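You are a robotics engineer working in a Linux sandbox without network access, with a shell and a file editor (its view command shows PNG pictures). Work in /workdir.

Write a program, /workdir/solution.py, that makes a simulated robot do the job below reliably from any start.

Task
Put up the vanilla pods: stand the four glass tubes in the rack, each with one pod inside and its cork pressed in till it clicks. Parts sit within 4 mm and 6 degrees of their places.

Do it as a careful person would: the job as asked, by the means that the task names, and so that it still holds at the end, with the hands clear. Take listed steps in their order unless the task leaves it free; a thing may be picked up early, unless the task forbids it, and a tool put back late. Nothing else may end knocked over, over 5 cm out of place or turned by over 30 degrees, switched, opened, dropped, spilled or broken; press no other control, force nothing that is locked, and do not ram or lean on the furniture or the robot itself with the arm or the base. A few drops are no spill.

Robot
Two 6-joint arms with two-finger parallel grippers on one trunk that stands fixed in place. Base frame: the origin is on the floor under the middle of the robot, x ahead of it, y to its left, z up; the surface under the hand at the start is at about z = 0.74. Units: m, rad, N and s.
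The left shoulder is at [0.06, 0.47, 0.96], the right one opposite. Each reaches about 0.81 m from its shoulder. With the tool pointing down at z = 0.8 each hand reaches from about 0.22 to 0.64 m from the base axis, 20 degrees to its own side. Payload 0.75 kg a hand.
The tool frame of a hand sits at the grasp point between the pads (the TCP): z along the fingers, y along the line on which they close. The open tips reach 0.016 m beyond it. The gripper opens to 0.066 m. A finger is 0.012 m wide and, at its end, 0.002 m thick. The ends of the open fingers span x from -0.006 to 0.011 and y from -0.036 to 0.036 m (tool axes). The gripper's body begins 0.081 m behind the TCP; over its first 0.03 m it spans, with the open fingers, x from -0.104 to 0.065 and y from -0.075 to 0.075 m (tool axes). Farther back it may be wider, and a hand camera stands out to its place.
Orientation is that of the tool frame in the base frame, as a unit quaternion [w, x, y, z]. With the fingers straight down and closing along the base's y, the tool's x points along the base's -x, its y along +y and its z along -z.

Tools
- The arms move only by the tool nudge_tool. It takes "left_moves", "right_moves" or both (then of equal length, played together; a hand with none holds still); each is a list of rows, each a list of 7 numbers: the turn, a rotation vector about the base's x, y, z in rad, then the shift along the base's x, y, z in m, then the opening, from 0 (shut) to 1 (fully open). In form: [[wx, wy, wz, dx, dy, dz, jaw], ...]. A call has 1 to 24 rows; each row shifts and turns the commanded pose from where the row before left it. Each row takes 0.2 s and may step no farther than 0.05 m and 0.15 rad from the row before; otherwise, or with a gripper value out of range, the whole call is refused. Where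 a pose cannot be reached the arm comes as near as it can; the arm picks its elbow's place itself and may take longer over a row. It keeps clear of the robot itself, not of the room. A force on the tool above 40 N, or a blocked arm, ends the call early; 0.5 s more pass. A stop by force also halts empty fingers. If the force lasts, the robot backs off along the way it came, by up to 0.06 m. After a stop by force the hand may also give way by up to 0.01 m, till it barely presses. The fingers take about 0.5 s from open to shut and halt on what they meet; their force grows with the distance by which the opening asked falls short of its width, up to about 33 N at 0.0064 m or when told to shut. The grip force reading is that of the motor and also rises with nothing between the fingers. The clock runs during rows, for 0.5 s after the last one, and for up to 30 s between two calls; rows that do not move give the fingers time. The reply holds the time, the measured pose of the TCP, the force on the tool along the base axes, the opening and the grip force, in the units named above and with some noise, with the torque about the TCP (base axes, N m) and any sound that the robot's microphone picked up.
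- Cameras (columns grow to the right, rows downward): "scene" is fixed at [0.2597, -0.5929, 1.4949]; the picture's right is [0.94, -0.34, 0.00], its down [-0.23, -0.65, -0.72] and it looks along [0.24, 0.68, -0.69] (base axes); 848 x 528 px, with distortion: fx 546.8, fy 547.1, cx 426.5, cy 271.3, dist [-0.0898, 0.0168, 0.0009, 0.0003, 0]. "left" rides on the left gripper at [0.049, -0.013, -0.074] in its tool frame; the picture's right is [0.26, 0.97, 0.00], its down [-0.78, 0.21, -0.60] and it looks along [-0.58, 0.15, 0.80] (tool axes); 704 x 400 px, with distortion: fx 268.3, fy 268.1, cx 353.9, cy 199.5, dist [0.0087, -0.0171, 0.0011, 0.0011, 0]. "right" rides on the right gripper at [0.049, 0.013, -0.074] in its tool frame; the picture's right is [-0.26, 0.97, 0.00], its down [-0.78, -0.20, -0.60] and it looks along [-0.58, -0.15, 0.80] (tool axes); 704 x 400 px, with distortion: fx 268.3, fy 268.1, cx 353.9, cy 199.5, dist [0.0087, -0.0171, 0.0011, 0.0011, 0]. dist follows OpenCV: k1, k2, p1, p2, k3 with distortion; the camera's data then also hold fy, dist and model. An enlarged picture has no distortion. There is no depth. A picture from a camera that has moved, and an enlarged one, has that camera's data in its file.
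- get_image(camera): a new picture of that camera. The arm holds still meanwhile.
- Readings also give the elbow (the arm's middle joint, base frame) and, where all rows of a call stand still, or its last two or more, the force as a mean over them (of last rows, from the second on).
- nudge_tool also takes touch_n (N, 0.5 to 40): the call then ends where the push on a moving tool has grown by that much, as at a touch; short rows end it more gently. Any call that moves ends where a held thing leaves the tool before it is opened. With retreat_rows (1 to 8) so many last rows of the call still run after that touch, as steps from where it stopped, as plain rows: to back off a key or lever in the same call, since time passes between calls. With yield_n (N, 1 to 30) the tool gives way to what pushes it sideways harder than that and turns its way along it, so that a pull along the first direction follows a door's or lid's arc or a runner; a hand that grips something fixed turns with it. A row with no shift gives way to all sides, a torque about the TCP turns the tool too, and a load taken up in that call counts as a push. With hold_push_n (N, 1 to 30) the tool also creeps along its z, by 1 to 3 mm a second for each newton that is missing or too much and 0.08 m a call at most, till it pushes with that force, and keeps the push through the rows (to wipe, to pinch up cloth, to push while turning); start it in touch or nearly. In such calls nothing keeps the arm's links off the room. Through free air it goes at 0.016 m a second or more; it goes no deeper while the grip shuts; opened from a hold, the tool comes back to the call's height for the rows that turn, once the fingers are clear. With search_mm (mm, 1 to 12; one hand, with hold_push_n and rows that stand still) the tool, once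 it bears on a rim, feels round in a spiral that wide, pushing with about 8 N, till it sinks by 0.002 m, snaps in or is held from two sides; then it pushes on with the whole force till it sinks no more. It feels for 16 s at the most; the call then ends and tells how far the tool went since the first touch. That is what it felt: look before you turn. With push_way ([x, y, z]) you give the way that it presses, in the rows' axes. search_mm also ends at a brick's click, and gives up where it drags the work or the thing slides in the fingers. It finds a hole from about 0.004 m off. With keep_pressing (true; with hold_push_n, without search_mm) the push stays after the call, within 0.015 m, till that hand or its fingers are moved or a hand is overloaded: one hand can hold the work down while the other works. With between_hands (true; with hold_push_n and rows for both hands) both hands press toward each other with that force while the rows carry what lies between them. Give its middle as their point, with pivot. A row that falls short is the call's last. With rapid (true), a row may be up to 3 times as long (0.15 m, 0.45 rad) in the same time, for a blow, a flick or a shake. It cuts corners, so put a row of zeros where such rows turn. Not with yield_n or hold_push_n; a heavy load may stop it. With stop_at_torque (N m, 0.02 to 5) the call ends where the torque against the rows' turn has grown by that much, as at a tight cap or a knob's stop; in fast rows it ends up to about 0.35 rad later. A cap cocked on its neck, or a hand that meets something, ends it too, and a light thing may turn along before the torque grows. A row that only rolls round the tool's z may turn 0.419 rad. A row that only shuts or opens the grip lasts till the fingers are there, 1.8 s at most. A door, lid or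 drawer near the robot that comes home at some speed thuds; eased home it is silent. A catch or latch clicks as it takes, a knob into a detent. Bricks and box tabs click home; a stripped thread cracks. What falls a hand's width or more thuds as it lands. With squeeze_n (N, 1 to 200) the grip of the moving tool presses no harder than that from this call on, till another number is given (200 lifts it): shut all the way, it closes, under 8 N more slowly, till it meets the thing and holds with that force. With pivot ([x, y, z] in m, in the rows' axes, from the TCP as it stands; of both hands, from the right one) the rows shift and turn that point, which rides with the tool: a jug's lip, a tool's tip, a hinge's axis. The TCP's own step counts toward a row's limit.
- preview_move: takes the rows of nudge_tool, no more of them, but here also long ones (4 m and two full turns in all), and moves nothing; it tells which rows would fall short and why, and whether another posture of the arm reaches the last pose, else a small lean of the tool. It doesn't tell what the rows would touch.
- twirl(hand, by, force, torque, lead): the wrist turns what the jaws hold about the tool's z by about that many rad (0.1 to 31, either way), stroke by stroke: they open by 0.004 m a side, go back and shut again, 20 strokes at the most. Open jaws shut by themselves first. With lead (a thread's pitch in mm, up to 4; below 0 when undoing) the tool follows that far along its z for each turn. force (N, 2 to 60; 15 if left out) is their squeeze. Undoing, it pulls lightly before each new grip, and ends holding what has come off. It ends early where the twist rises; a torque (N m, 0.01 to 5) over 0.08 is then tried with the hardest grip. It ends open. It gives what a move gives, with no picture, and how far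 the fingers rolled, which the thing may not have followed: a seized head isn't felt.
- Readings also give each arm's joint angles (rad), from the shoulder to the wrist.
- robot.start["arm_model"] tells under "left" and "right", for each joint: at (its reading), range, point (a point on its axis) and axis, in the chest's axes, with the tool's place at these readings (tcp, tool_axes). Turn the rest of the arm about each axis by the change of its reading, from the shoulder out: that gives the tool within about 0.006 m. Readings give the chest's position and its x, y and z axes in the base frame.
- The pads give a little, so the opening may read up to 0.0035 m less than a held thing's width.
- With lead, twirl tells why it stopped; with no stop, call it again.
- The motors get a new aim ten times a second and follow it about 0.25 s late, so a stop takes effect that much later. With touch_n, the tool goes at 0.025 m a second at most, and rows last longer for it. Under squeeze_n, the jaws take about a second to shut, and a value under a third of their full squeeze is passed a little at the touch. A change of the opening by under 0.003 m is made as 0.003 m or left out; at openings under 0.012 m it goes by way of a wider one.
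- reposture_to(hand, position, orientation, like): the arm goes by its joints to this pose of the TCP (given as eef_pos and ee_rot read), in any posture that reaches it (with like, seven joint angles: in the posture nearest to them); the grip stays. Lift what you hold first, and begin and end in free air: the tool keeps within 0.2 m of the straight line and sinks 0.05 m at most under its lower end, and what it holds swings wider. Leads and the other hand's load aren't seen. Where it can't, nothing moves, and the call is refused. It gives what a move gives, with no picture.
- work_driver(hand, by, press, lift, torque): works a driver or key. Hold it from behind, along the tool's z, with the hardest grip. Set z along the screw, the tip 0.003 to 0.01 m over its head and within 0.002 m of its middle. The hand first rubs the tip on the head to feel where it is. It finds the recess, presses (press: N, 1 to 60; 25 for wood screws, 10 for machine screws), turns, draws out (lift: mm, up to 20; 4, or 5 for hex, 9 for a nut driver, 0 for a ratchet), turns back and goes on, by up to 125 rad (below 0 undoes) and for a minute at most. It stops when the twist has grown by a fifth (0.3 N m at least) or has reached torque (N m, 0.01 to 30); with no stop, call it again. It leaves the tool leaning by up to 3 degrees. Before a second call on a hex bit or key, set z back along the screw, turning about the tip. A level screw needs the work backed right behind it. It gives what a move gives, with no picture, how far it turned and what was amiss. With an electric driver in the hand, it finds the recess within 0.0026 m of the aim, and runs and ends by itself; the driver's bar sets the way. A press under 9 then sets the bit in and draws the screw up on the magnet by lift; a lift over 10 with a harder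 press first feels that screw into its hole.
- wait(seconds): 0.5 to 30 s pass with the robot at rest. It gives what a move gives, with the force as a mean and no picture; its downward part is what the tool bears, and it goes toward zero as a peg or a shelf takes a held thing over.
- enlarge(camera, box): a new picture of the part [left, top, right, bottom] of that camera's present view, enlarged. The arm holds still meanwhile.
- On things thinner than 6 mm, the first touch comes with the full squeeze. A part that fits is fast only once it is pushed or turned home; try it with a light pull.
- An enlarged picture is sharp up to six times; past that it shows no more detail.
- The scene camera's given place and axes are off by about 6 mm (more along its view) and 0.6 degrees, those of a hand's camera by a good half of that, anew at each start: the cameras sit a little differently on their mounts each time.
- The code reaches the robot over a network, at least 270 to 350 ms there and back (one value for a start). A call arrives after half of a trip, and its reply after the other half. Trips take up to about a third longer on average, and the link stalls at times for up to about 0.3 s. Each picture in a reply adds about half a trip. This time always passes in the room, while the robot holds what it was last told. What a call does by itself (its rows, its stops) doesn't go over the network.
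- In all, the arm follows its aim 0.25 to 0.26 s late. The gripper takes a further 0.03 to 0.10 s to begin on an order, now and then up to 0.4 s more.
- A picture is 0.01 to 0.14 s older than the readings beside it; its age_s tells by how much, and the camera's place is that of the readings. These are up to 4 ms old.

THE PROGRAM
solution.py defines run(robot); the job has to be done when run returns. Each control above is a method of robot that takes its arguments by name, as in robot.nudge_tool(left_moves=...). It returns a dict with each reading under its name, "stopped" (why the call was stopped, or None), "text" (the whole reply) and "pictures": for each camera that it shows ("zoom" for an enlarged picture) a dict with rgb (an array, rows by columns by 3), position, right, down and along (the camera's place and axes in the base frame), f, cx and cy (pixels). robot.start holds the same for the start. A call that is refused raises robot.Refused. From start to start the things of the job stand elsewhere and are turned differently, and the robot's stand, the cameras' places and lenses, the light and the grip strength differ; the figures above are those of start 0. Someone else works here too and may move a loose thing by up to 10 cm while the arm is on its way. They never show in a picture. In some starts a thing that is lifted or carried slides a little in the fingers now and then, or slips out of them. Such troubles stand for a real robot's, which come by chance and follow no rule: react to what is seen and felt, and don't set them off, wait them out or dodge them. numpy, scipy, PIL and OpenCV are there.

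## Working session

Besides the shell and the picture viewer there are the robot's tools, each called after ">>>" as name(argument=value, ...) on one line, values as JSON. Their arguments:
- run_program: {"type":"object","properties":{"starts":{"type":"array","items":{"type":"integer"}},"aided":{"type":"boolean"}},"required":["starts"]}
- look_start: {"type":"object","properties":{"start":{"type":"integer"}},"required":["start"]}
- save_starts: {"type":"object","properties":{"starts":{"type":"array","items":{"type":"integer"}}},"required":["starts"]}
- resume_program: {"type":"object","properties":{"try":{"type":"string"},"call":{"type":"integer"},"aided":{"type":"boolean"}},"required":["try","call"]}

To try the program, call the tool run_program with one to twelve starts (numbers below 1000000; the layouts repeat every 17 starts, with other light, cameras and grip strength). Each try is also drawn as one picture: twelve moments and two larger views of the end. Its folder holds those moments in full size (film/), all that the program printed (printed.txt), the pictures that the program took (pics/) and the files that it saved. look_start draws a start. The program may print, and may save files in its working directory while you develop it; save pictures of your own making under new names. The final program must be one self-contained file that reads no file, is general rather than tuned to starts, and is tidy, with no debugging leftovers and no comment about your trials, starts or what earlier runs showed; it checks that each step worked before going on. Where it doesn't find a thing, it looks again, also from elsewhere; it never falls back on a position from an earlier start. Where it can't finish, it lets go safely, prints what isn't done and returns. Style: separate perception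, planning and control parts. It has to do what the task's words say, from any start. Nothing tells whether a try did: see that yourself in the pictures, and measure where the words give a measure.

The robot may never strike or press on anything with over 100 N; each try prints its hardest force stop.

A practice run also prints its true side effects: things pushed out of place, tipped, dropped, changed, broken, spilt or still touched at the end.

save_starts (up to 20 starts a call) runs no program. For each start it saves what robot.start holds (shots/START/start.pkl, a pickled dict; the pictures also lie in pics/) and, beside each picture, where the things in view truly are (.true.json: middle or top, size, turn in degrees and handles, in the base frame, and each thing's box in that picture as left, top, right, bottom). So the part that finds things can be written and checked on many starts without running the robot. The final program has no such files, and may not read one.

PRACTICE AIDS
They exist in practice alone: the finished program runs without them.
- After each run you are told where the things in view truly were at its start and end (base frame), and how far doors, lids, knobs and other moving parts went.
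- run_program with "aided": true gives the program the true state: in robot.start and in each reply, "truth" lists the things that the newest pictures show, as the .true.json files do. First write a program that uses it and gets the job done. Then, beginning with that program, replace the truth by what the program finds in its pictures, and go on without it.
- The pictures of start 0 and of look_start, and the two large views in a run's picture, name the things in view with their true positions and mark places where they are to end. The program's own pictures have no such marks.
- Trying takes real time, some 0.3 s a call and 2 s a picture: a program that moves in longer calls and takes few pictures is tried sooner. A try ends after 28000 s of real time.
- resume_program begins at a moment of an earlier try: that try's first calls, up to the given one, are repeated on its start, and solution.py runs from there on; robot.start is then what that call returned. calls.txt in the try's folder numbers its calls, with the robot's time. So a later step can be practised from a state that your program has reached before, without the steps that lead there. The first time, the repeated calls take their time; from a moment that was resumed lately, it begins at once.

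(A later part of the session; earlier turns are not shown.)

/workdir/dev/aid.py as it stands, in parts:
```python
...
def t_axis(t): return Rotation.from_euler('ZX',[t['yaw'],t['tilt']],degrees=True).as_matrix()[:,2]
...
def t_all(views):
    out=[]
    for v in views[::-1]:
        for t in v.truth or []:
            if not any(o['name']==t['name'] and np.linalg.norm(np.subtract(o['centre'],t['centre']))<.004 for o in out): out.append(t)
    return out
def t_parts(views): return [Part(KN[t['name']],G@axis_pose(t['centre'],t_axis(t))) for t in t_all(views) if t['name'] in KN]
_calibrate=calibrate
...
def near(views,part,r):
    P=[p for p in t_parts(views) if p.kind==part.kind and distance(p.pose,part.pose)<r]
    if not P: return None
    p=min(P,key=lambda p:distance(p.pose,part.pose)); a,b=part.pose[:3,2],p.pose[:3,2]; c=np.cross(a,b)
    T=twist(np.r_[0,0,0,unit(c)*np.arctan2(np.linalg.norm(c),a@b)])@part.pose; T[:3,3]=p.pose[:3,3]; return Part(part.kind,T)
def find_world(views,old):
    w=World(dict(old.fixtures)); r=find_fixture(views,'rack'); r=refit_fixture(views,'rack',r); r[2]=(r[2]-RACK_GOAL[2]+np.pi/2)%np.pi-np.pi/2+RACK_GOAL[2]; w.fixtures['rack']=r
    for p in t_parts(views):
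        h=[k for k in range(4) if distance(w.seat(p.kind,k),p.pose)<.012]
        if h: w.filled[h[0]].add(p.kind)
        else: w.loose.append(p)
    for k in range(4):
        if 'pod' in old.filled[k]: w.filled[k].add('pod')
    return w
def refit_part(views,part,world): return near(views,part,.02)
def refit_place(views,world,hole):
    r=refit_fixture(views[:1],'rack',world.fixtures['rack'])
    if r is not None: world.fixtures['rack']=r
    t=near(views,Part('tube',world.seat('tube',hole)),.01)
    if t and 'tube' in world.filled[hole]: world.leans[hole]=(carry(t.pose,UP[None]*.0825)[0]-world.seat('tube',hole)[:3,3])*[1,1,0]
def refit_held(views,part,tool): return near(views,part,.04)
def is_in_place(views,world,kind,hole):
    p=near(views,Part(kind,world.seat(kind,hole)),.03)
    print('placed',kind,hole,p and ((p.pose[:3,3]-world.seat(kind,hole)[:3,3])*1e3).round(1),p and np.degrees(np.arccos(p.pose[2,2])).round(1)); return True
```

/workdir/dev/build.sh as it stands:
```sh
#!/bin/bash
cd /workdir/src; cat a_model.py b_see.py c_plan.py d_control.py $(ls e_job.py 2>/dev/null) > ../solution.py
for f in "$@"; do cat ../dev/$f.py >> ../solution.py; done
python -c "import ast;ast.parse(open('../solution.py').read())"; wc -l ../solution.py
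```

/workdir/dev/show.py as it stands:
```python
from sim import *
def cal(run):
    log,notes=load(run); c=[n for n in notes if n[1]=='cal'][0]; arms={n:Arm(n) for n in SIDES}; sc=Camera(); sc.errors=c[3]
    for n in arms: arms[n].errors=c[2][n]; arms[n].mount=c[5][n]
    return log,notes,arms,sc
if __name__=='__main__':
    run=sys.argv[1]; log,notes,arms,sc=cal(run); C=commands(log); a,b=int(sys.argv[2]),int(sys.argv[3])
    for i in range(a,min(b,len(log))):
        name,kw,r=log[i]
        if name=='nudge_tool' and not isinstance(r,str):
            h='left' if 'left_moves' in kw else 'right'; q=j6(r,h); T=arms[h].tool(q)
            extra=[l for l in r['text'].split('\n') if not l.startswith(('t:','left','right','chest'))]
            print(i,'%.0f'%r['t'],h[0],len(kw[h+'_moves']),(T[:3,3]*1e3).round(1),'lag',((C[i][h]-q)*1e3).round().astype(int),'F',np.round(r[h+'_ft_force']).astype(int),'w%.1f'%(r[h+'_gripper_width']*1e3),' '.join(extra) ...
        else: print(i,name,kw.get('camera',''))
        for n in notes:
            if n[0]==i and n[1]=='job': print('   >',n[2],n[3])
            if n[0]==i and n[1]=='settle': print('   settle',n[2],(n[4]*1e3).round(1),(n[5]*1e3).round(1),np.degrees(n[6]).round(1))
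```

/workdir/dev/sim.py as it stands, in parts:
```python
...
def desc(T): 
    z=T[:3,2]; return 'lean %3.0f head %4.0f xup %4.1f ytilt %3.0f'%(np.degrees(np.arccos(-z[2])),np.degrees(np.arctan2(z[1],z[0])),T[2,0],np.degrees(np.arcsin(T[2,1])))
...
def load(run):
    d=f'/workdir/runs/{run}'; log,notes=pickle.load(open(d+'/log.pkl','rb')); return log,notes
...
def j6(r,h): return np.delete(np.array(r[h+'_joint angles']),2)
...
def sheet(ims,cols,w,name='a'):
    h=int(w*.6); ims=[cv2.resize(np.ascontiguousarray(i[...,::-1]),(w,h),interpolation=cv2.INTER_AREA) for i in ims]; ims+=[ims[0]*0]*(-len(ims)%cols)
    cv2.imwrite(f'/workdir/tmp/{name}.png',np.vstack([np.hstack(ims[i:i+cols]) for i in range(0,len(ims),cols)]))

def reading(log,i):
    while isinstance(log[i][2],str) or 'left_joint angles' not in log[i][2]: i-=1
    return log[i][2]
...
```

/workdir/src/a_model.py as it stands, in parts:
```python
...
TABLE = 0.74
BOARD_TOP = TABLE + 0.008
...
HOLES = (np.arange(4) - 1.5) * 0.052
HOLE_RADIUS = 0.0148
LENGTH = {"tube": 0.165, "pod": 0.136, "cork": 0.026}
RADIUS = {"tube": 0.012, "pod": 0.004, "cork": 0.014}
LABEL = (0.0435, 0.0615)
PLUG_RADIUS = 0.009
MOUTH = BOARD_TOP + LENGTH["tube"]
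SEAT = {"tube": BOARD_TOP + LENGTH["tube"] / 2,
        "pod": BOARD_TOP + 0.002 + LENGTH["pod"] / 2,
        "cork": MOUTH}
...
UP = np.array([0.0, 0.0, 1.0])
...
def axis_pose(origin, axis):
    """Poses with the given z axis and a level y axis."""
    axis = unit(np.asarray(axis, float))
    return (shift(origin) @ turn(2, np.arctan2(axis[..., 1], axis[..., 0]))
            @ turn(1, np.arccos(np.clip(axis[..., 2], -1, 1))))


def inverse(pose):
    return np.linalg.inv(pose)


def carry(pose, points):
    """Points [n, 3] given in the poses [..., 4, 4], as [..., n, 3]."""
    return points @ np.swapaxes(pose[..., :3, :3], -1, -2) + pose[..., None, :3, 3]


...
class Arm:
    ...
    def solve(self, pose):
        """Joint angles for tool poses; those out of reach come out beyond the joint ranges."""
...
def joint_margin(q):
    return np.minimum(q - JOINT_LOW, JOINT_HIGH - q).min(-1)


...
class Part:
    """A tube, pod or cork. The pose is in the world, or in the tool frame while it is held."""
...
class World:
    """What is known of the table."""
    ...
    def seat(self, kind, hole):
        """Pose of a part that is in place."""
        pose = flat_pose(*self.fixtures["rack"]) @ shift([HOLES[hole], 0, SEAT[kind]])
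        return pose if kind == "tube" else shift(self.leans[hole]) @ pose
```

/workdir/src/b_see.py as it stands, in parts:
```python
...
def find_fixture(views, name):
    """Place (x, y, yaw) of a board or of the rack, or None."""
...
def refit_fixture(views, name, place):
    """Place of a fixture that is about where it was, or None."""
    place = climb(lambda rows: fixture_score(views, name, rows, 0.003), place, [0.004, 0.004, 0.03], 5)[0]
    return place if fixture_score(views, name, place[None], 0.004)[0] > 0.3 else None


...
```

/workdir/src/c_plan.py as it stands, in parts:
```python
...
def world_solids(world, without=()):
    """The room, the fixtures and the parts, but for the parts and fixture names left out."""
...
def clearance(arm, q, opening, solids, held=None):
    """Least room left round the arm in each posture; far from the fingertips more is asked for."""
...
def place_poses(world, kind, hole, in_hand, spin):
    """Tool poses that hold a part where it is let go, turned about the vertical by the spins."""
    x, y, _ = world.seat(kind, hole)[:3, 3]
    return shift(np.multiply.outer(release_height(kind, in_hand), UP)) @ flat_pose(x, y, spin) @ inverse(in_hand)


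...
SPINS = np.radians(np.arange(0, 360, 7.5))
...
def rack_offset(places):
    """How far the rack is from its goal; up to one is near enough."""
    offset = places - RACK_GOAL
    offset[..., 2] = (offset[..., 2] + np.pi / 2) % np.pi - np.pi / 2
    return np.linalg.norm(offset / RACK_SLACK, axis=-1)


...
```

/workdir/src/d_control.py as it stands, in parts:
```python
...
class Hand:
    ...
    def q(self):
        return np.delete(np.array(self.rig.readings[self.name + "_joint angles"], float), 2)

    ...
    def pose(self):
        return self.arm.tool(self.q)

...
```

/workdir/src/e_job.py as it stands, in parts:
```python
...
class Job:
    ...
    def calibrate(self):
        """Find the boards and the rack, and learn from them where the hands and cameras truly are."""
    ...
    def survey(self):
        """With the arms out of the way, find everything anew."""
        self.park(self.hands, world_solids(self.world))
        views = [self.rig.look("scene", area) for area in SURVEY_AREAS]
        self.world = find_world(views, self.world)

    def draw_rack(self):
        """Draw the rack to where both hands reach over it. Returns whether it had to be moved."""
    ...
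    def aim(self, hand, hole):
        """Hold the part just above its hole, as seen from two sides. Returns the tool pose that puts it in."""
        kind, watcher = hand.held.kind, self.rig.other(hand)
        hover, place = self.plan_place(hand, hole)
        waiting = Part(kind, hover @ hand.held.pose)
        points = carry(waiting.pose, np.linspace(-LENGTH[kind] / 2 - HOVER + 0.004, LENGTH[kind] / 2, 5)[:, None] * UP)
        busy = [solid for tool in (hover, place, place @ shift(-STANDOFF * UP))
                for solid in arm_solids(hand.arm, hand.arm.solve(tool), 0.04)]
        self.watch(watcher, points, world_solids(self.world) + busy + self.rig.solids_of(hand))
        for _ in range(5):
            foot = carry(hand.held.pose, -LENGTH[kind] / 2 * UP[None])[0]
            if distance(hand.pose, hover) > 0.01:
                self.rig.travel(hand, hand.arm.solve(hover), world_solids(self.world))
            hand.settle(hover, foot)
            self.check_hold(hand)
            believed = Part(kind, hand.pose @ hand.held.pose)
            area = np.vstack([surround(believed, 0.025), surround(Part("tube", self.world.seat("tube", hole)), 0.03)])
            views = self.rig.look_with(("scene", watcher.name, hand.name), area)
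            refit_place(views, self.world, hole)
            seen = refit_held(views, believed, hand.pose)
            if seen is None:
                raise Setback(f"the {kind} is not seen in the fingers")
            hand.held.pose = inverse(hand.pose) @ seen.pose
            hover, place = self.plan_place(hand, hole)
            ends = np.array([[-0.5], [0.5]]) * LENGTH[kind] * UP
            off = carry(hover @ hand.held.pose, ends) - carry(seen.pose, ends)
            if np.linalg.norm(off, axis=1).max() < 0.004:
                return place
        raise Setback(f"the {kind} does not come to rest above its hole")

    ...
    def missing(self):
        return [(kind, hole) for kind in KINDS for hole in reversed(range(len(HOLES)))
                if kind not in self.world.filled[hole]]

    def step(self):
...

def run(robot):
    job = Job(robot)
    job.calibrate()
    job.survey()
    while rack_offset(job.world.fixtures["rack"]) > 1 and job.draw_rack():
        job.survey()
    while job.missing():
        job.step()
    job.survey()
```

>>> resume_program(try="012_start9", call=65, aided=true)

```text
start 9: the program ran to its end; ended at 438 s after 150 calls; force stops 0; side effects: none; picture: runs/014_start9/film.png
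truly, at the start (base frame, m): tube rack middle [0.606, 0.114, 0.769], turned 94.0 degrees; glass tube middle [0.573, 0.492, 0.767], turned 84.0 degrees; glass tube middle [0.567, 0.436, 0.767], turned 84.0 degrees; glass tube middle [0.56, 0.372, 0.767], turned 84.0 degrees; glass tube middle [0.553, 0.313, 0.767], turned 84.0 degrees; whole vanilla pod middle [0.603, -0.071, 0.764], turned 90.0 degrees; whole vanilla pod middle [0.603, -0.123, 0.764], turned 90.0 degrees; whole vanilla pod middle [0.603, -0.175, 0.764], turned 90.0 degrees; whole vanilla pod middle [0.603, -0.227, 0.764], turned 90.0 degrees; cork middle [0.478, -0.072, 0.763], turned -90.0 degrees; cork middle [0.478, -0.124, 0.763], turned -90.0 degrees; cork middle [0.478, -0.176, 0.763], turned -90.0 degrees; cork middle [0.463, -0.249, 0.762], turned -4.0 degrees; pod board middle [0.568, -0.15, 0.753], turned -90.0 degrees; tube board middle [0.563, 0.404, 0.751], turned -96.0 degrees
truly, at the end (base frame, m): tube rack middle [0.386, 0.049, 0.769], turned 172.0 degrees; glass tube middle [0.36, 0.053, 0.84], turned -8.0 degrees; glass tube middle [0.463, 0.038, 0.84], turned -5.0 degrees; glass tube middle [0.412, 0.045, 0.84], turned 2.0 degrees; glass tube middle [0.555, 0.312, 0.767], turned 84.0 degrees; whole vanilla pod middle [0.603, -0.071, 0.764], turned 90.0 degrees; whole vanilla pod middle [0.603, -0.123, 0.764], turned 90.0 degrees; whole vanilla pod middle [0.603, -0.175, 0.764], turned 90.0 degrees; whole vanilla pod middle [0.603, -0.227, 0.764], turned 90.0 degrees; cork middle [0.478, -0.072, 0.763], turned -90.0 degrees; cork middle [0.478, -0.124, 0.763], turned -90.0 degrees; cork middle [0.478, -0.176, 0.763], turned -90.0 degrees; cork middle [0.463, -0.249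, 0.762], turned -4.0 degrees; tube board middle [0.563, 0.4, 0.751], turned -96.0 degrees; pod board middle [0.568, -0.15, 0.753], turned -90.0 degrees; vanilla leaflet middle [0.819, 0.043, 0.873], turned -88.0 degrees
placed tube 3 [2.4 0.6 9.5] 0.0
placed tube 2 [ 0.4 -2.9  9.5] 0.0
placed tube 1 [0.6 1.3 9.5] 0.0
Traceback (most recent call last):
  File "solution.py", line 1545, in run
    try: _run(REC)
         ~~~~^^^^^
  File "solution.py", line 1421, in run
    job.step()
    ~~~~~~~~^^
  File "solution.py", line 1406, in step
    self.fetch(hand, part, pick, lambda: planner(hand.arm, self.world, part, hole))
    ~~~~~~~~~~^^^^^^^^^^^^^^^^^^^^^^^^^^^^^^^^^^^^^^^^^^^^^^^^^^^^^^^^^^^^^^^^^^^^^
  File "solution.py", line 1511, in g
    r=f(self,*a,**k)
  File "solution.py", line 1276, in fetch
    hand.slide(shift(0.06 * UP) @ pick)
    ~~~~~~~~~~^^^^^^^^^^^^^^^^^^^^^^^^^
  File "solution.py", line 1039, in slide
    return self.follow(line[1:], step, strain)
           ~~~~~~~~~~~^^^^^^^^^^^^^^^^^^^^^^^^
  File "solution.py", line 1029, in follow
    text = self.send(np.array(commands + commands[-1:] * 2 + [reached + offset]))
  File "solution.py", line 1006, in send
    raise Setback(f"the {self.name} arm stopped: {reply['stopped'] or 'out of reach'}")
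<run_path>.Setback: the left arm stopped: stopped in row 7 (left hand): the held thing left the tool; the commanded pose is now the measured one
```

```bash
cd /workdir/dev; python show.py 014_start9 7 66 | cut -c1-130; echo; python show.py 014_start9 138 160 | cut -c1-150
```

```text
7 166 l 13 [ 507.6  331.7 1027.6] lag [ -4  -8 -12   9  -4 -12] F [-11   3  -4] w65.8 
8 170 l 12 [594.7 189.4 845.1] lag [ -3 -20 -20   2  12   3] F [16 -7  0] w65.8 
9 enlarge scene
10 enlarge left
11 173 l 6 [599.  179.4 821.6] lag [ -2 -20  -5   5  -3  -5] F [-14   6  -1] w65.8 
12 174 l 4 [599.1 179.5 820.7] lag [ -2 -21  -3   3  -4   1] F [-8  4  0] w65.8 
   settle 1 [ 0.2 -0.4  2.8] [ 0.3 -0.3  1.9] [ 0.1 -0.1 -0.2]
13 176 l 7 [601.3 173.  790. ] lag [  4 -30   5   3  -6   2] F [17 -7 -2] w65.8 
14 178 l 4 [602.3 171.4 794.7] lag [  1 -21   1   5  -1  -3] F [ 8 -3  2] w65.8 
15 180 l 4 [599.3 170.8 793.5] lag [  0 -21   2   7  -8  -1] F [-19   8   0] w65.8 
   settle 2 [ 1.9  2.8 -2.6] [-0.1  0.5  0.9] [-0.3  0.6 -0.4]
16 182 l 4 [599.1 170.8 793.8] lag [  0 -21   3   7 -10  -1] F [-22   8   0] w60.0 
17 184 l 7 [584.3 171.7 792.8] lag [ 12 -18 -11   4   5  19] F [-12   8  -2] w60.0 
18 186 l 8 [571.5 171.7 793.4] lag [ 29 -19  -6  15   6  42] F [21 -5  0] w60.0 
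19 188 l 8 [554.6 169.2 792.5] lag [ 57 -19  -6  15   6  48] F [6 6 0] w60.0 
20 191 l 8 [533.6 159.  792.4] lag [ 77 -21   0  20   2  30] F [ 8  6 -1] w60.0 
21 193 l 8 [509.  142.3 791.9] lag [ 81 -23   4  22  11 -11] F [20  1  0] w60.0 
22 196 l 8 [484.9 130.  792.6] lag [ 74 -22   5  14   9  -4] F [20 -2  1] w60.0 
23 198 l 8 [459.5 119.4 792.4] lag [ 69 -19  -2  18  10  -9] F [13  2  0] w60.0 
24 201 l 8 [435.3 107.9 792.8] lag [ 70 -20  -1  14   6   2] F [15 -2  0] w60.0 
25 203 l 8 [407.7  96.5 792.3] lag [ 66 -18  -7  21   2  -7] F [ 8  3 -6] w60.0 
26 206 l 8 [383.5  84.6 792.9] lag [ 72 -20  -3  17  -5   0] F [12  0  0] w60.0 
27 208 l 8 [354.4  70.6 792.5] lag [ 69 -22  -3  14  -9  -2] F [10  3  0] w60.0 
28 210 l 8 [324.3  56.1 792.8] lag [ 68 -19  -9  13  -7   9] F [8 3 0] w60.0 
29 212 l 2 [324.1  56.4 792.4] lag [  0 -21  -2   7  -3  -4] F [  6 -14   1] w60.0 
30 213 l 2 [324.   56.4 792.8] lag [  0 -19  -4   7  -1  -5] F [-1  2 -1] w66.0 
31 216 l 9 [302.1  59.4 847.3] lag [ -1 -21  -7  -3   4   1] F [ 2 -6 -2] w66.0 
   > survey []
32 221 l 23 [ 253.8  467.6 1040.4] lag [ -5   6 -17   4  -3  -5] F [-2 -2 -1] w0.0 
33 enlarge scene
34 enlarge scene
35 enlarge scene
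36 enlarge scene
37 enlarge scene
   > choose ['tube', 3]
   > fetch ['left']
38 233 l 21 [587.2 433.1 827.9] lag [  2 -16  -7   2  -4   1] F [-14   1   0] w42.0 
39 enlarge scene
40 enlarge left
41 236 l 6 [588.2 430.8 797.6] lag [  0 -19  -1   3  -6  -4] F [-13   1   0] w42.0 
42 237 l 4 [588.9 430.7 800.6] lag [  0 -15  -2   3  -4   0] F [-3  1  0] w42.0 
   settle 1 [ 0.4 -0.1 -2.4] [ 1.2 -0.1  0.6] [-0.   0.4 -0.1]
43 240 l 7 [586.2 431.3 770.2] lag [  0 -16  -9   4  -1   2] F [-14   2   1] w42.0 
44 241 l 4 [587.9 431.2 770.7] lag [  0 -15  -8   5   4  -5] F [ 9 -1  0] w42.0 
   settle 1 [-1.5  0.4 -1.8] [ 0.1  0.3 -1.3] [ 0.  -0.2  0.2]
45 243 l 4 [587.2 431.2 770.2] lag [  0 -15 -10   5   4  -5] F [1 0 0] w22.5 
46 246 l 9 [584.  430.5 824. ] lag [  0 -25 -16   0   4  -2] F [-5  0 -5] w22.5 
   > put_in ['left', 3]
   > aim ['left', 3]
47 reposture_to 
48 252 r 18 [ 481.4 -334.4 1021.4] lag [  1  -6 -13  13   2   1] F [-12   1  -2] w0.0 
49 256 r 17 [465.1 -35.9 898.5] lag [ -3 -18  -9   5   2   2] F [-8 -5  2] w0.0 
50 260 l 15 [526.6 209.4 897.5] lag [  1 -33 -11   9  10   3] F [18 -4 -7] w22.5 
51 264 l 15 [462.6  42.8 919.4] lag [  2 -19 -10   0   4   4] F [ 2 -1 -2] w22.5 
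52 265 l 4 [460.7  41.8 918.7] lag [  1 -20 -10   2   3   5] F [-2  1 -1] w22.5 
   settle 1 [2.5 0.8 0.9] [0.3 0.2 0.2] [ 0.2 -0.3 -0.2]
53 enlarge scene
54 enlarge right
55 enlarge left
56 268 l 4 [456.7  40.6 919.1] lag [  1 -20  -5   5   0   3] F [-1  1 -1] w22.5 
57 270 l 4 [456.7  40.6 916.7] lag [  1 -20  -8   5   4   3] F [ 2  0 -4] w22.5 
   settle 2 [4.5 1.7 1.5] [ 0.1  0.2 -0.5] [ 0.9  0.1 -0.2]
58 enlarge scene
59 enlarge right
60 enlarge left
   > lower ['left']
61 273 l 5 [457.4  40.9 909.8] lag [ -1 -16  -9  -8   5   9] F [ 2  0 -1] w22.5 
62 275 l 4 [456.6  40.7 908.1] lag [  0 -18  -8  -5   1  11] F [ 4 -3 -3] w22.5 
63 276 l 4 [456.2  40.9 907.5] lag [  0 -18 -10  -7   0  14] F [ 3 -3 -2] w22.5 
   settle 2 [ 1.6 -1.1  2.8] [0.1 0.  0.3] [ 0.3 -0.2  0.2]
64 279 l 8 [458.   43.2 887.3] lag [  5 -19  -8  -2   2   7] F [-1  2  0] w22.5 
65 281 l 8 [459.7  41.  861.5] lag [  2  -6  -4 -12  -4  -1] F [0 1 6] w22.5 
   > let_go ['left']

138 enlarge scene
139 enlarge right
   > choose ['tube', 0]
   > fetch ['left']
140 419 l 17 [420.6 204.6 844.5] lag [ -3 -37  -9  -3   0   5] F [ 3  0 -8] w41.8 
141 423 l 17 [572.8 307.9 834. ] lag [ -1 -17  -4   2  -4   3] F [-13   4   0] w41.8 
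142 enlarge scene
143 enlarge left
144 426 l 6 [572.2 305.1 801.2] lag [ -2 -12 -13   4   1   1] F [-10   4   2] w41.8 
   settle 0 [-1.1  0.2  1.2] [-1.1  0.2  1.2] [ 0.2 -0.   0.1]
145 428 l 7 [572.3 304.7 770.4] lag [ -3 -18 -10   4  -1  -1] F [-9  2  1] w41.8 
146 430 l 4 [574.7 304.4 774.2] lag [ -1 -15  -1   3  -6   3] F [-8  4  2] w41.8 
147 432 l 4 [575.5 304.2 772.9] lag [ -1 -15  -2   3   3   3] F [0 0 0] w41.8 
148 433 l 4 [573.6 304.8 772.9] lag [ -1 -15  -3   3   1   3] F [-9  2  1] w41.8 
   settle 3 [-1.  -0.2 -1.6] [ 0.2 -0.1  0.9] [0.3 0.2 0. ]
149 435 l 4 [574.2 305.  773.7] lag [ -1 -15   0   5  -1   0] F [ 3 -1  2] w22.7 
150 438 l 8 [571.2 304.  823.9] lag [ -2 -35   6  -1 -10   1] F [ 0 -1  0] w0.0 stopped in row 7 (left hand): the held thing left the tool; the comman
```

```bash
cd /workdir/src; python - <<'EOF'
s=open('a_model.py').read()
s=s.replace('''MOUTH = BOARD_TOP + LENGTH["tube"]
SEAT = {"tube": BOARD_TOP + LENGTH["tube"] / 2,
        "pod": BOARD_TOP + 0.002 + LENGTH["pod"] / 2,''','''MOUTH = HOLE_FLOOR + LENGTH["tube"]
SEAT = {"tube": HOLE_FLOOR + LENGTH["tube"] / 2,
        "pod": HOLE_FLOOR + 0.002 + LENGTH["pod"] / 2,''').replace("HOLE_RADIUS = 0.0148\n","HOLE_RADIUS = 0.0148\nHOLE_FLOOR = TABLE + 0.0175\n")
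open('a_model.py','w').write(s)
s=open('e_job.py').read()
a=s.index('def run(robot)')
s=s[:a]+'''def run(robot):
    job = Job(robot)
    job.calibrate()
    job.survey()
    for _ in range(3):
        if rack_offset(job.world.fixtures["rack"]) > 1 and job.draw_rack():
            job.survey()
    for _ in range(3):
        try:
            while job.missing():
                job.step()
            break
        except Setback as setback:
            print(len(REC.log), setback)
            for hand in job.hands:
                if hand.held and hand.opening < 0.002:
                    hand.held = None
            if any(hand.held for hand in job.hands):
                return
            job.survey()
    job.survey()
'''
open('e_job.py','w').write(s)
EOF
cd ../dev; python - <<'EOF'
from show import *
log,notes=load('014_start9'); last=None
for i,l in enumerate(log):
    for t in (l[2].get('truth') or []) if not isinstance(l[2],str) else []:
        if t['name']=='tube board' and t['centre']!=last: last=t['centre']; print(i,last)
EOF
python show.py 014_start9 65 105 | cut -c1-120 | grep -v enlarge; sed -n 204,206p ../runs/014_start9/calls.txt
```

```text
1 [0.563, 0.404, 0.751]
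77 [0.563, 0.403, 0.751]
111 [0.563, 0.402, 0.751]
149 [0.563, 0.4, 0.751]
65 281 l 8 [459.7  41.  861.5] lag [  2  -6  -4 -12  -4  -1] F [0 1 6] w22.5 
   > let_go ['left']
66 284 l 2 [459.4  41.  862.2] lag [  2  -6  -4 -12  -8  -1] F [-2  2  2] w35.5 
67 286 l 7 [455.   64.3 857.7] lag [ -3 -26  -3   0   3   6] F [ 3 -2 -4] w35.5 
68 288 l 6 [450.5  99.3 856.3] lag [ -1 -21  -7   0   4   6] F [ 1  0 -2] w35.5 
   > choose ['tube', 2]
   > fetch ['left']
71 295 l 17 [498.2 196.7 881.4] lag [ -4   3 -23  -2   4   0] F [-14   4   2] w41.5 
72 299 l 16 [579.4 368.1 835. ] lag [ -1 -11 -16   3   4  -1] F [-5  1 -2] w41.5 
75 302 l 6 [580.7 367.8 801.6] lag [ -1 -14 -10   5  -1  -6] F [-1  0  1] w41.5 
   settle 0 [0.2 0.9 1.6] [0.2 0.9 1.6] [ 0.2 -0.   0.4]
76 304 l 7 [580.9 367.2 773.4] lag [ -1 -13  -9   4  -1  -3] F [-8  1  1] w41.5 
   settle 0 [0.4 0.3 1.4] [0.4 0.3 1.4] [ 0.  -0.   0.1]
77 306 l 4 [581.9 367.  773.4] lag [ -1 -13  -9   4   4   1] F [-5  2  1] w22.7 
78 309 l 8 [578.8 367.6 825.8] lag [ -1 -25 -14   3   3   0] F [ 0  1 -4] w22.7 
   > put_in ['left', 2]
   > aim ['left', 2]
79 311 r 7 [429.3 -25.8 899.5] lag [ -4 -11 -16   5   8   2] F [-6 -3  1] w0.0 
80 316 l 16 [481.4 187.3 895.1] lag [  0 -36  -5   7  10  -4] F [16 -5 -6] w22.7 
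81 320 l 15 [405.9  46.5 918.8] lag [ -6 -21 -10  -3   4  11] F [ 3 -2 -2] w22.7 
82 321 l 4 [406.8  48.4 917.8] lag [ -3 -21 -11   1   6   4] F [-1  0 -2] w22.7 
   settle 1 [ 0.4 -2.3  0.3] [ 0.1  0.2 -0.7] [ 0.2  0.1 -0. ]
86 324 l 4 [410.4  53.  918.9] lag [ -1 -20  -9  -5   6   9] F [ 0 -1 -3] w22.7 
87 326 l 4 [407.5  52.6 916.7] lag [ -2 -20 -10   4   7   2] F [-4  3 -2] w22.7 
88 327 l 4 [408.8  52.4 917.7] lag [ -2 -20 -10  -1   6   3] F [-2  2 -1] w22.7 
   settle 3 [-1.  -4.5  0.5] [0.1 0.1 0.4] [ 0.3  0.5 -0.3]
   > lower ['left']
92 331 l 5 [408.8  54.2 909.8] lag [ -2 -19  -6   0   1   1] F [-4  1  0] w22.7 
93 332 l 4 [408.3  54.2 906.9] lag [ -2 -19  -8   3   5  -1] F [-1  1 -2] w22.7 
94 334 l 4 [408.7  54.  907.4] lag [ -2 -19  -6   5   4  -2] F [-7  2  0] w22.7 
   settle 2 [ 0.6 -1.2  2.8] [-0.2  0.1  0.3] [ 0.5  0.2 -0.3]
95 336 l 8 [409.5  53.7 888.3] lag [ -3 -23  -1  -1   4   5] F [ 2 -2 -2] w22.7 
96 339 l 8 [411.7  52.3 863.2] lag [ -3 -10   5  -8  -9 -11] F [3 0 5] w22.5 
   > let_go ['left']
97 341 l 2 [411.5  52.4 863.5] lag [ -3 -10   5  -8 -11 -11] F [-3  1  2] w35.5 
98 343 l 7 [416.7  76.4 861. ] lag [ -2 -28   4   1   4   2] F [ 3 -2 -3] w35.5 
99 345 l 6 [422.9 111.5 859.5] lag [  0 -27   1  -3   2   7] F [ 3 -1 -3] w35.5 
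   > choose ['tube', 1]
   > fetch ['left']
102 351 l 16 [513.9 297.2 854.5] lag [ -5 -29 -23  -1   3   9] F [ 2  0 -6] w41.5 
103 355 l 16 [591.8 487.  830.1] lag [ -2 -23 -11   4   7  -3] F [15  0 -1] w41.5 
204 413.7 s enlarge
205 418.9 s nudge_tool
206 423.1 s nudge_tool
```

```bash
cd /workdir/dev; python mkres.py 014_start9:139; ./build.sh aid res spy rec
```

```text
1560 ../solution.py
```

>>> resume_program(try="014_start9", call=204, aided=true)

```text
start 9: the program ran to its end; ended at 496 s after 43 calls; force stops 0; side effects: podrack tube is still touched; picture: runs/015_start9/film.png
truly, at the start (base frame, m): tube rack middle [0.606, 0.114, 0.769], turned 94.0 degrees; glass tube middle [0.573, 0.492, 0.767], turned 84.0 degrees; glass tube middle [0.567, 0.436, 0.767], turned 84.0 degrees; glass tube middle [0.56, 0.372, 0.767], turned 84.0 degrees; glass tube middle [0.553, 0.313, 0.767], turned 84.0 degrees; whole vanilla pod middle [0.603, -0.071, 0.764], turned 90.0 degrees; whole vanilla pod middle [0.603, -0.123, 0.764], turned 90.0 degrees; whole vanilla pod middle [0.603, -0.175, 0.764], turned 90.0 degrees; whole vanilla pod middle [0.603, -0.227, 0.764], turned 90.0 degrees; cork middle [0.478, -0.072, 0.763], turned -90.0 degrees; cork middle [0.478, -0.124, 0.763], turned -90.0 degrees; cork middle [0.478, -0.176, 0.763], turned -90.0 degrees; cork middle [0.463, -0.249, 0.762], turned -4.0 degrees; pod board middle [0.568, -0.15, 0.753], turned -90.0 degrees; tube board middle [0.563, 0.404, 0.751], turned -96.0 degrees
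truly, at the end (base frame, m): tube rack middle [0.386, 0.049, 0.769], turned 172.0 degrees; glass tube middle [0.348, -0.042, 0.783], turned -16.0 degrees; glass tube middle [0.463, 0.038, 0.84], turned -5.0 degrees; glass tube middle [0.409, 0.046, 0.896], turned 5.0 degrees; glass tube middle [0.553, 0.31, 0.767], turned 84.0 degrees; whole vanilla pod middle [0.603, -0.071, 0.764], turned 90.0 degrees; whole vanilla pod middle [0.603, -0.123, 0.764], turned 90.0 degrees; whole vanilla pod middle [0.603, -0.175, 0.764], turned 90.0 degrees; whole vanilla pod middle [0.603, -0.227, 0.764], turned 90.0 degrees; cork middle [0.478, -0.072, 0.763], turned -90.0 degrees; cork middle [0.478, -0.124, 0.763], turned -90.0 degrees; cork middle [0.478, -0.176, 0.763], turned -90.0 degrees; cork middle [0.463, -0.249, 0.762], turned -4.0 degrees; pod board middle [0.568, -0.15, 0.753], turned -90.0 degrees; vanilla leaflet middle [0.819, 0.043, 0.873], turned -88.0 degrees; tube board middle [0.563, 0.401, 0.751], turned -96.0 degrees
44 the tube cannot be put in as it is held
```

```bash
cd /workdir/dev; python - <<'EOF'
from show import *
log,notes=load('015_start9')
for n in notes:
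    if n[1]=='see' and n[2]=='find_world': print(n[0],n[4][1],n[4][3],[(p[1],p[2][:3,3].round(3)) for p in n[4][2] if p[1]=='tube'])
    if n[1]=='job': print(n[:4])
import glob
fs=sorted(glob.glob('../runs/015_start9/pics/*zoom.png')); print(len(fs))
sheet([cv2.imread(f)[...,::-1] for f in fs[:6]],3,520)
EOF
```

```text
(0, 'job', 'calibrate', [])
(0, 'job', 'survey', [])
11 {'tube board': array([ 0.5608,  0.4012, -0.1124]), 'pod board': array([ 0.564 , -0.1528, -0.0042]), 'rack': array([ 0.3817,  0.0478, -0.1666])} [set(), set(), set(), {'tube'}] [('tube', array([ 0.344, -0.044,  0.783])), ('tube', array([0.556, 0.367, 0.767])), ('tube', array([0.55 , 0.307, 0.767]))]
(11, 'job', 'choose', ['tube', 2])
(11, 'job', 'fetch', ['left'])
(19, 'job', 'put_in', ['left', 2])
(19, 'job', 'aim', ['left', 2])
17
```

View /workdir/tmp/a.png

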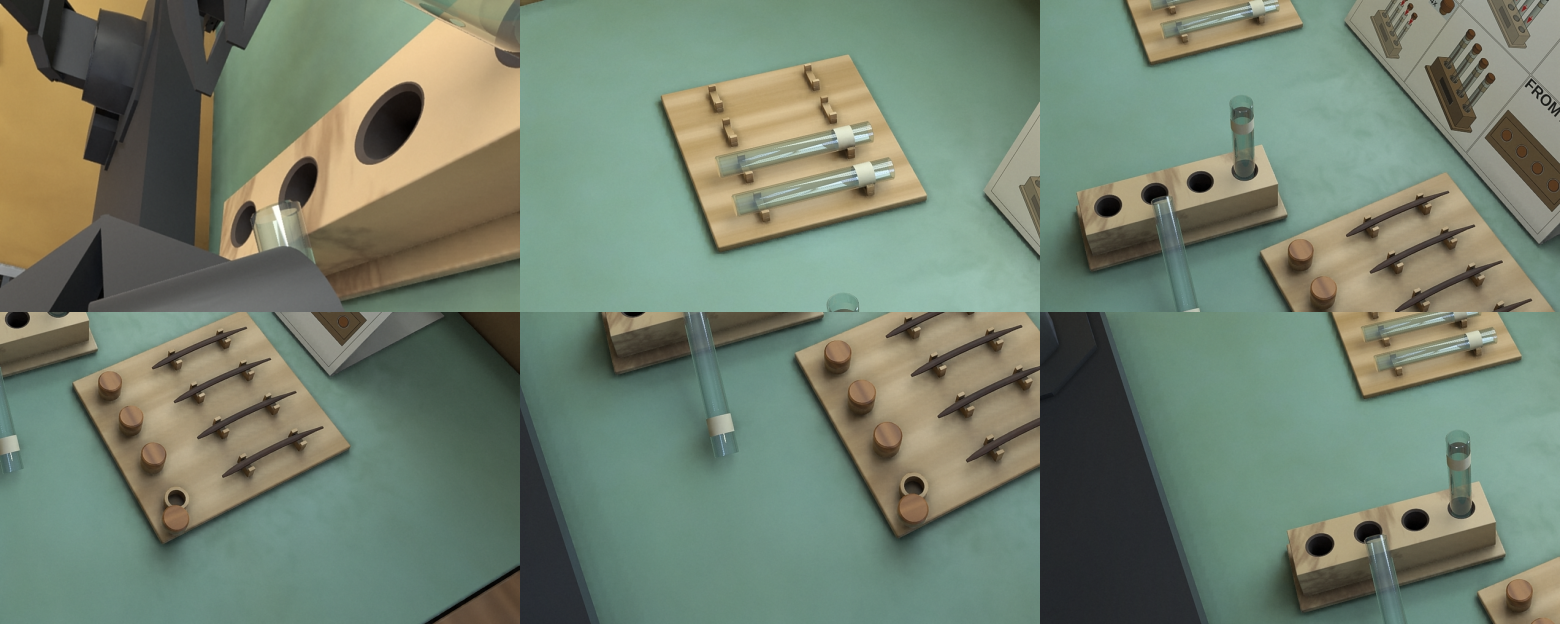

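```bash
cd /workdir/dev; python - <<'EOF'
from show import *
log,notes,arms,sc=cal('015_start9')
for n in notes:
    if n[1]=='see' and n[2]=='refit_held':
        T=n[3][2]; b=inverse(T)@n[3][1][2]; s=inverse(T)@n[4][2]; print(n[0],b[:3,3]*1e3,b[:3,2],s[:3,3]*1e3,s[:3,2],desc(T),j6(reading(log,n[0]),'left'))
    if n[1]=='see' and n[2]=='refit_place': W=n[3][1]
w=World(W[1],[Part(*p[1:]) for p in W[2]],W[3],W[4]); print(w.fixtures['rack'])
a=arms['left']; held=np.repeat(s[None],len(SPINS),0); tools=place_poses(w,'tube',2,held,SPINS); q=a.solve(tools); ok=joint_margin(q)>0
print(np.degrees(SPINS[ok]),joint_margin(q[ok]),clearance(a,q[ok],.036,world_solids(w)))
EOF
python show.py 015_start9 19 45 | cut -c1-120 | grep -v enlarge
```

```text
29 [23.  0.  5.] [-1. -0.  0.] [20.7209  0.7258  6.4265] [-0.999  0.006  0.045] lean  91 head  -97 xup -1.0 ytilt  -0 [ 0.534  0.723  1.712  1.888  1.321 -2.449]
38 [20.7209  0.7258  6.4265] [-0.999  0.006  0.045] [20.6756  1.6825  5.9105] [-0.9955  0.0205  0.0923] lean  92 head  -97 xup -1.0 ytilt   1 [ 0.534  0.735  1.728  1.915  1.353 -2.492]
43 [20.6756  1.6825  5.9105] [-0.9955  0.0205  0.0923] [20.2205  1.5579  6.3636] [-0.9748  0.0419  0.2189] lean  96 head  -98 xup -1.0 ytilt   1 [ 0.534  0.77   1.716  1.948  1.415 -2.525]
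[ 0.38    0.0478 -0.1704]
[  0.    7.5  15.  240.  247.5 255.  262.5 270.  277.5 285.  330.  337.5 345.  352.5] [0.1392 0.0871 0.0238 0.0004 0.068  0.1234 0.1689 0.2039 0.1098 0.0253 0.0251 0.1061 0.1976 0.1817] [-0.0447 -0.0427 -0.0373 -0.0054 -0.0039 -0.0017  0.0177  0.0197  0.0187  0.01   -0.0293 -0.035  -0.0381 -0.0431]
19 457 l 9 [577.4 364.5 824.8] lag [  1 -33  -1  -2  -5   4] F [ 5  0 -4] w22.5 
   > put_in ['left', 2]
   > aim ['left', 2]
20 461 r 17 [ 481.1 -327.1 1017.1] lag [  2  -6 -20  12   4   9] F [-13   1  -2] w0.0 
21 465 r 16 [431.1 -26.6 891.7] lag [ -1 -21  -4   7   2   6] F [-13  -7   3] w0.0 
22 470 l 16 [481.2 187.4 893. ] lag [  2 -43  -1  10   6  -2] F [17 -5 -6] w22.5 
23 473 l 15 [407.6  47.5 913.6] lag [ -2 -31  -2   6   8  -1] F [ 7 -4 -8] w22.5 
24 475 l 4 [407.8  49.6 916.2] lag [  0 -28  -5   8   8  -3] F [ 10  -6 -10] w22.5 
25 477 l 4 [406.9  49.8 918. ] lag [  0 -28  -4  12   2  -4] F [ 7 -5 -6] w22.5 
26 478 l 4 [408.8  49.5 918.7] lag [  0 -27  -4   8   5   0] F [ 8 -4 -8] w22.5 
   settle 3 [-0.8  0.6 -5. ] [ 0.5 -0.1  0.2] [-0.6  0.2  0.1]
30 481 l 4 [405.6  51.6 920.8] lag [  0 -16 -10   5   3  -1] F [ 4 -2 -3] w22.5 
31 483 l 4 [406.9  51.6 919.8] lag [  0 -14  -7   3   7   6] F [ 3 -2 -1] w22.5 
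32 484 l 4 [405.3  51.8 917.9] lag [  0 -13  -7   8   7  -1] F [0 0 0] w22.5 
33 486 l 4 [405.5  51.8 917.5] lag [  0 -12  -7   8   4   4] F [-3  0  2] w22.5 
34 488 l 4 [405.5  51.8 917.5] lag [  0 -14  -7   4   1   6] F [-2  1  1] w22.5 
35 489 l 4 [405.6  51.8 916.4] lag [  0 -14  -7   5   3   6] F [1 0 2] w22.5 
   settle 6 [2.7 1.3 2.6] [0.2 0.3 0.5] [ 0.2 -0.2  0.3]
39 493 l 5 [405.3  52.  912.4] lag [  0 -17 -10   5   9   3] F [0 0 0] w22.5 
40 494 l 4 [404.9  52.4 915.4] lag [  0 -15  -9   5   6   1] F [-6  4  2] w22.5 
   settle 2 [0.6 5.8 0.6] [-0.3  0.1  0. ] [-0.5  0.3 -0.2]
```

```bash
cd /workdir/dev; python - <<'EOF'
s=open('aid.py').read()
s=s.replace("def refit_held(views,part,tool): return near(views,part,.04)","""def refit_held(views,part,tool):
    p=near(views,part,.04)
    if p: p.pose[:3,:3]=part.pose[:3,:3]
    return p""")
s=s.replace("    if t and 'tube' in world.filled[hole]: world.leans[hole]=(carry(t.pose,UP[None]*.0825)[0]-world.seat('tube',hole)[:3,3])*[1,1,0]","    if t and 'tube' in world.filled[hole]: world.leans[hole]=(t.pose[:3,3]-world.seat('tube',hole)[:3,3])*[1,1,0]")
s=s.replace("def refit_part(views,part,world): return near(views,part,.02)","""def refit_part(views,part,world):
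    p=near(views,part,.02)
    if p and part.pose[2,2]>.97: p.pose[:3,:3]=part.pose[:3,:3]
    return p""").replace("axis_pose(t['centre'],t_axis(t))","axis_pose(t['centre'],t_axis(t) if t['tilt']>12 else UP)")
s=s.replace("r=find_fixture(views,'rack'); r=refit_fixture(views,'rack',r);","t=[t for t in t_all(views) if t['name']=='tube rack'][0]; r=np.r_[carry(G,np.array([t['centre']]))[0,:2],np.radians(t['yaw'])]; r=refit_fixture(views,'rack',r);")
open('aid.py','w').write(s)
EOF
./build.sh aid spy rec
```

```text
1550 ../solution.py
```

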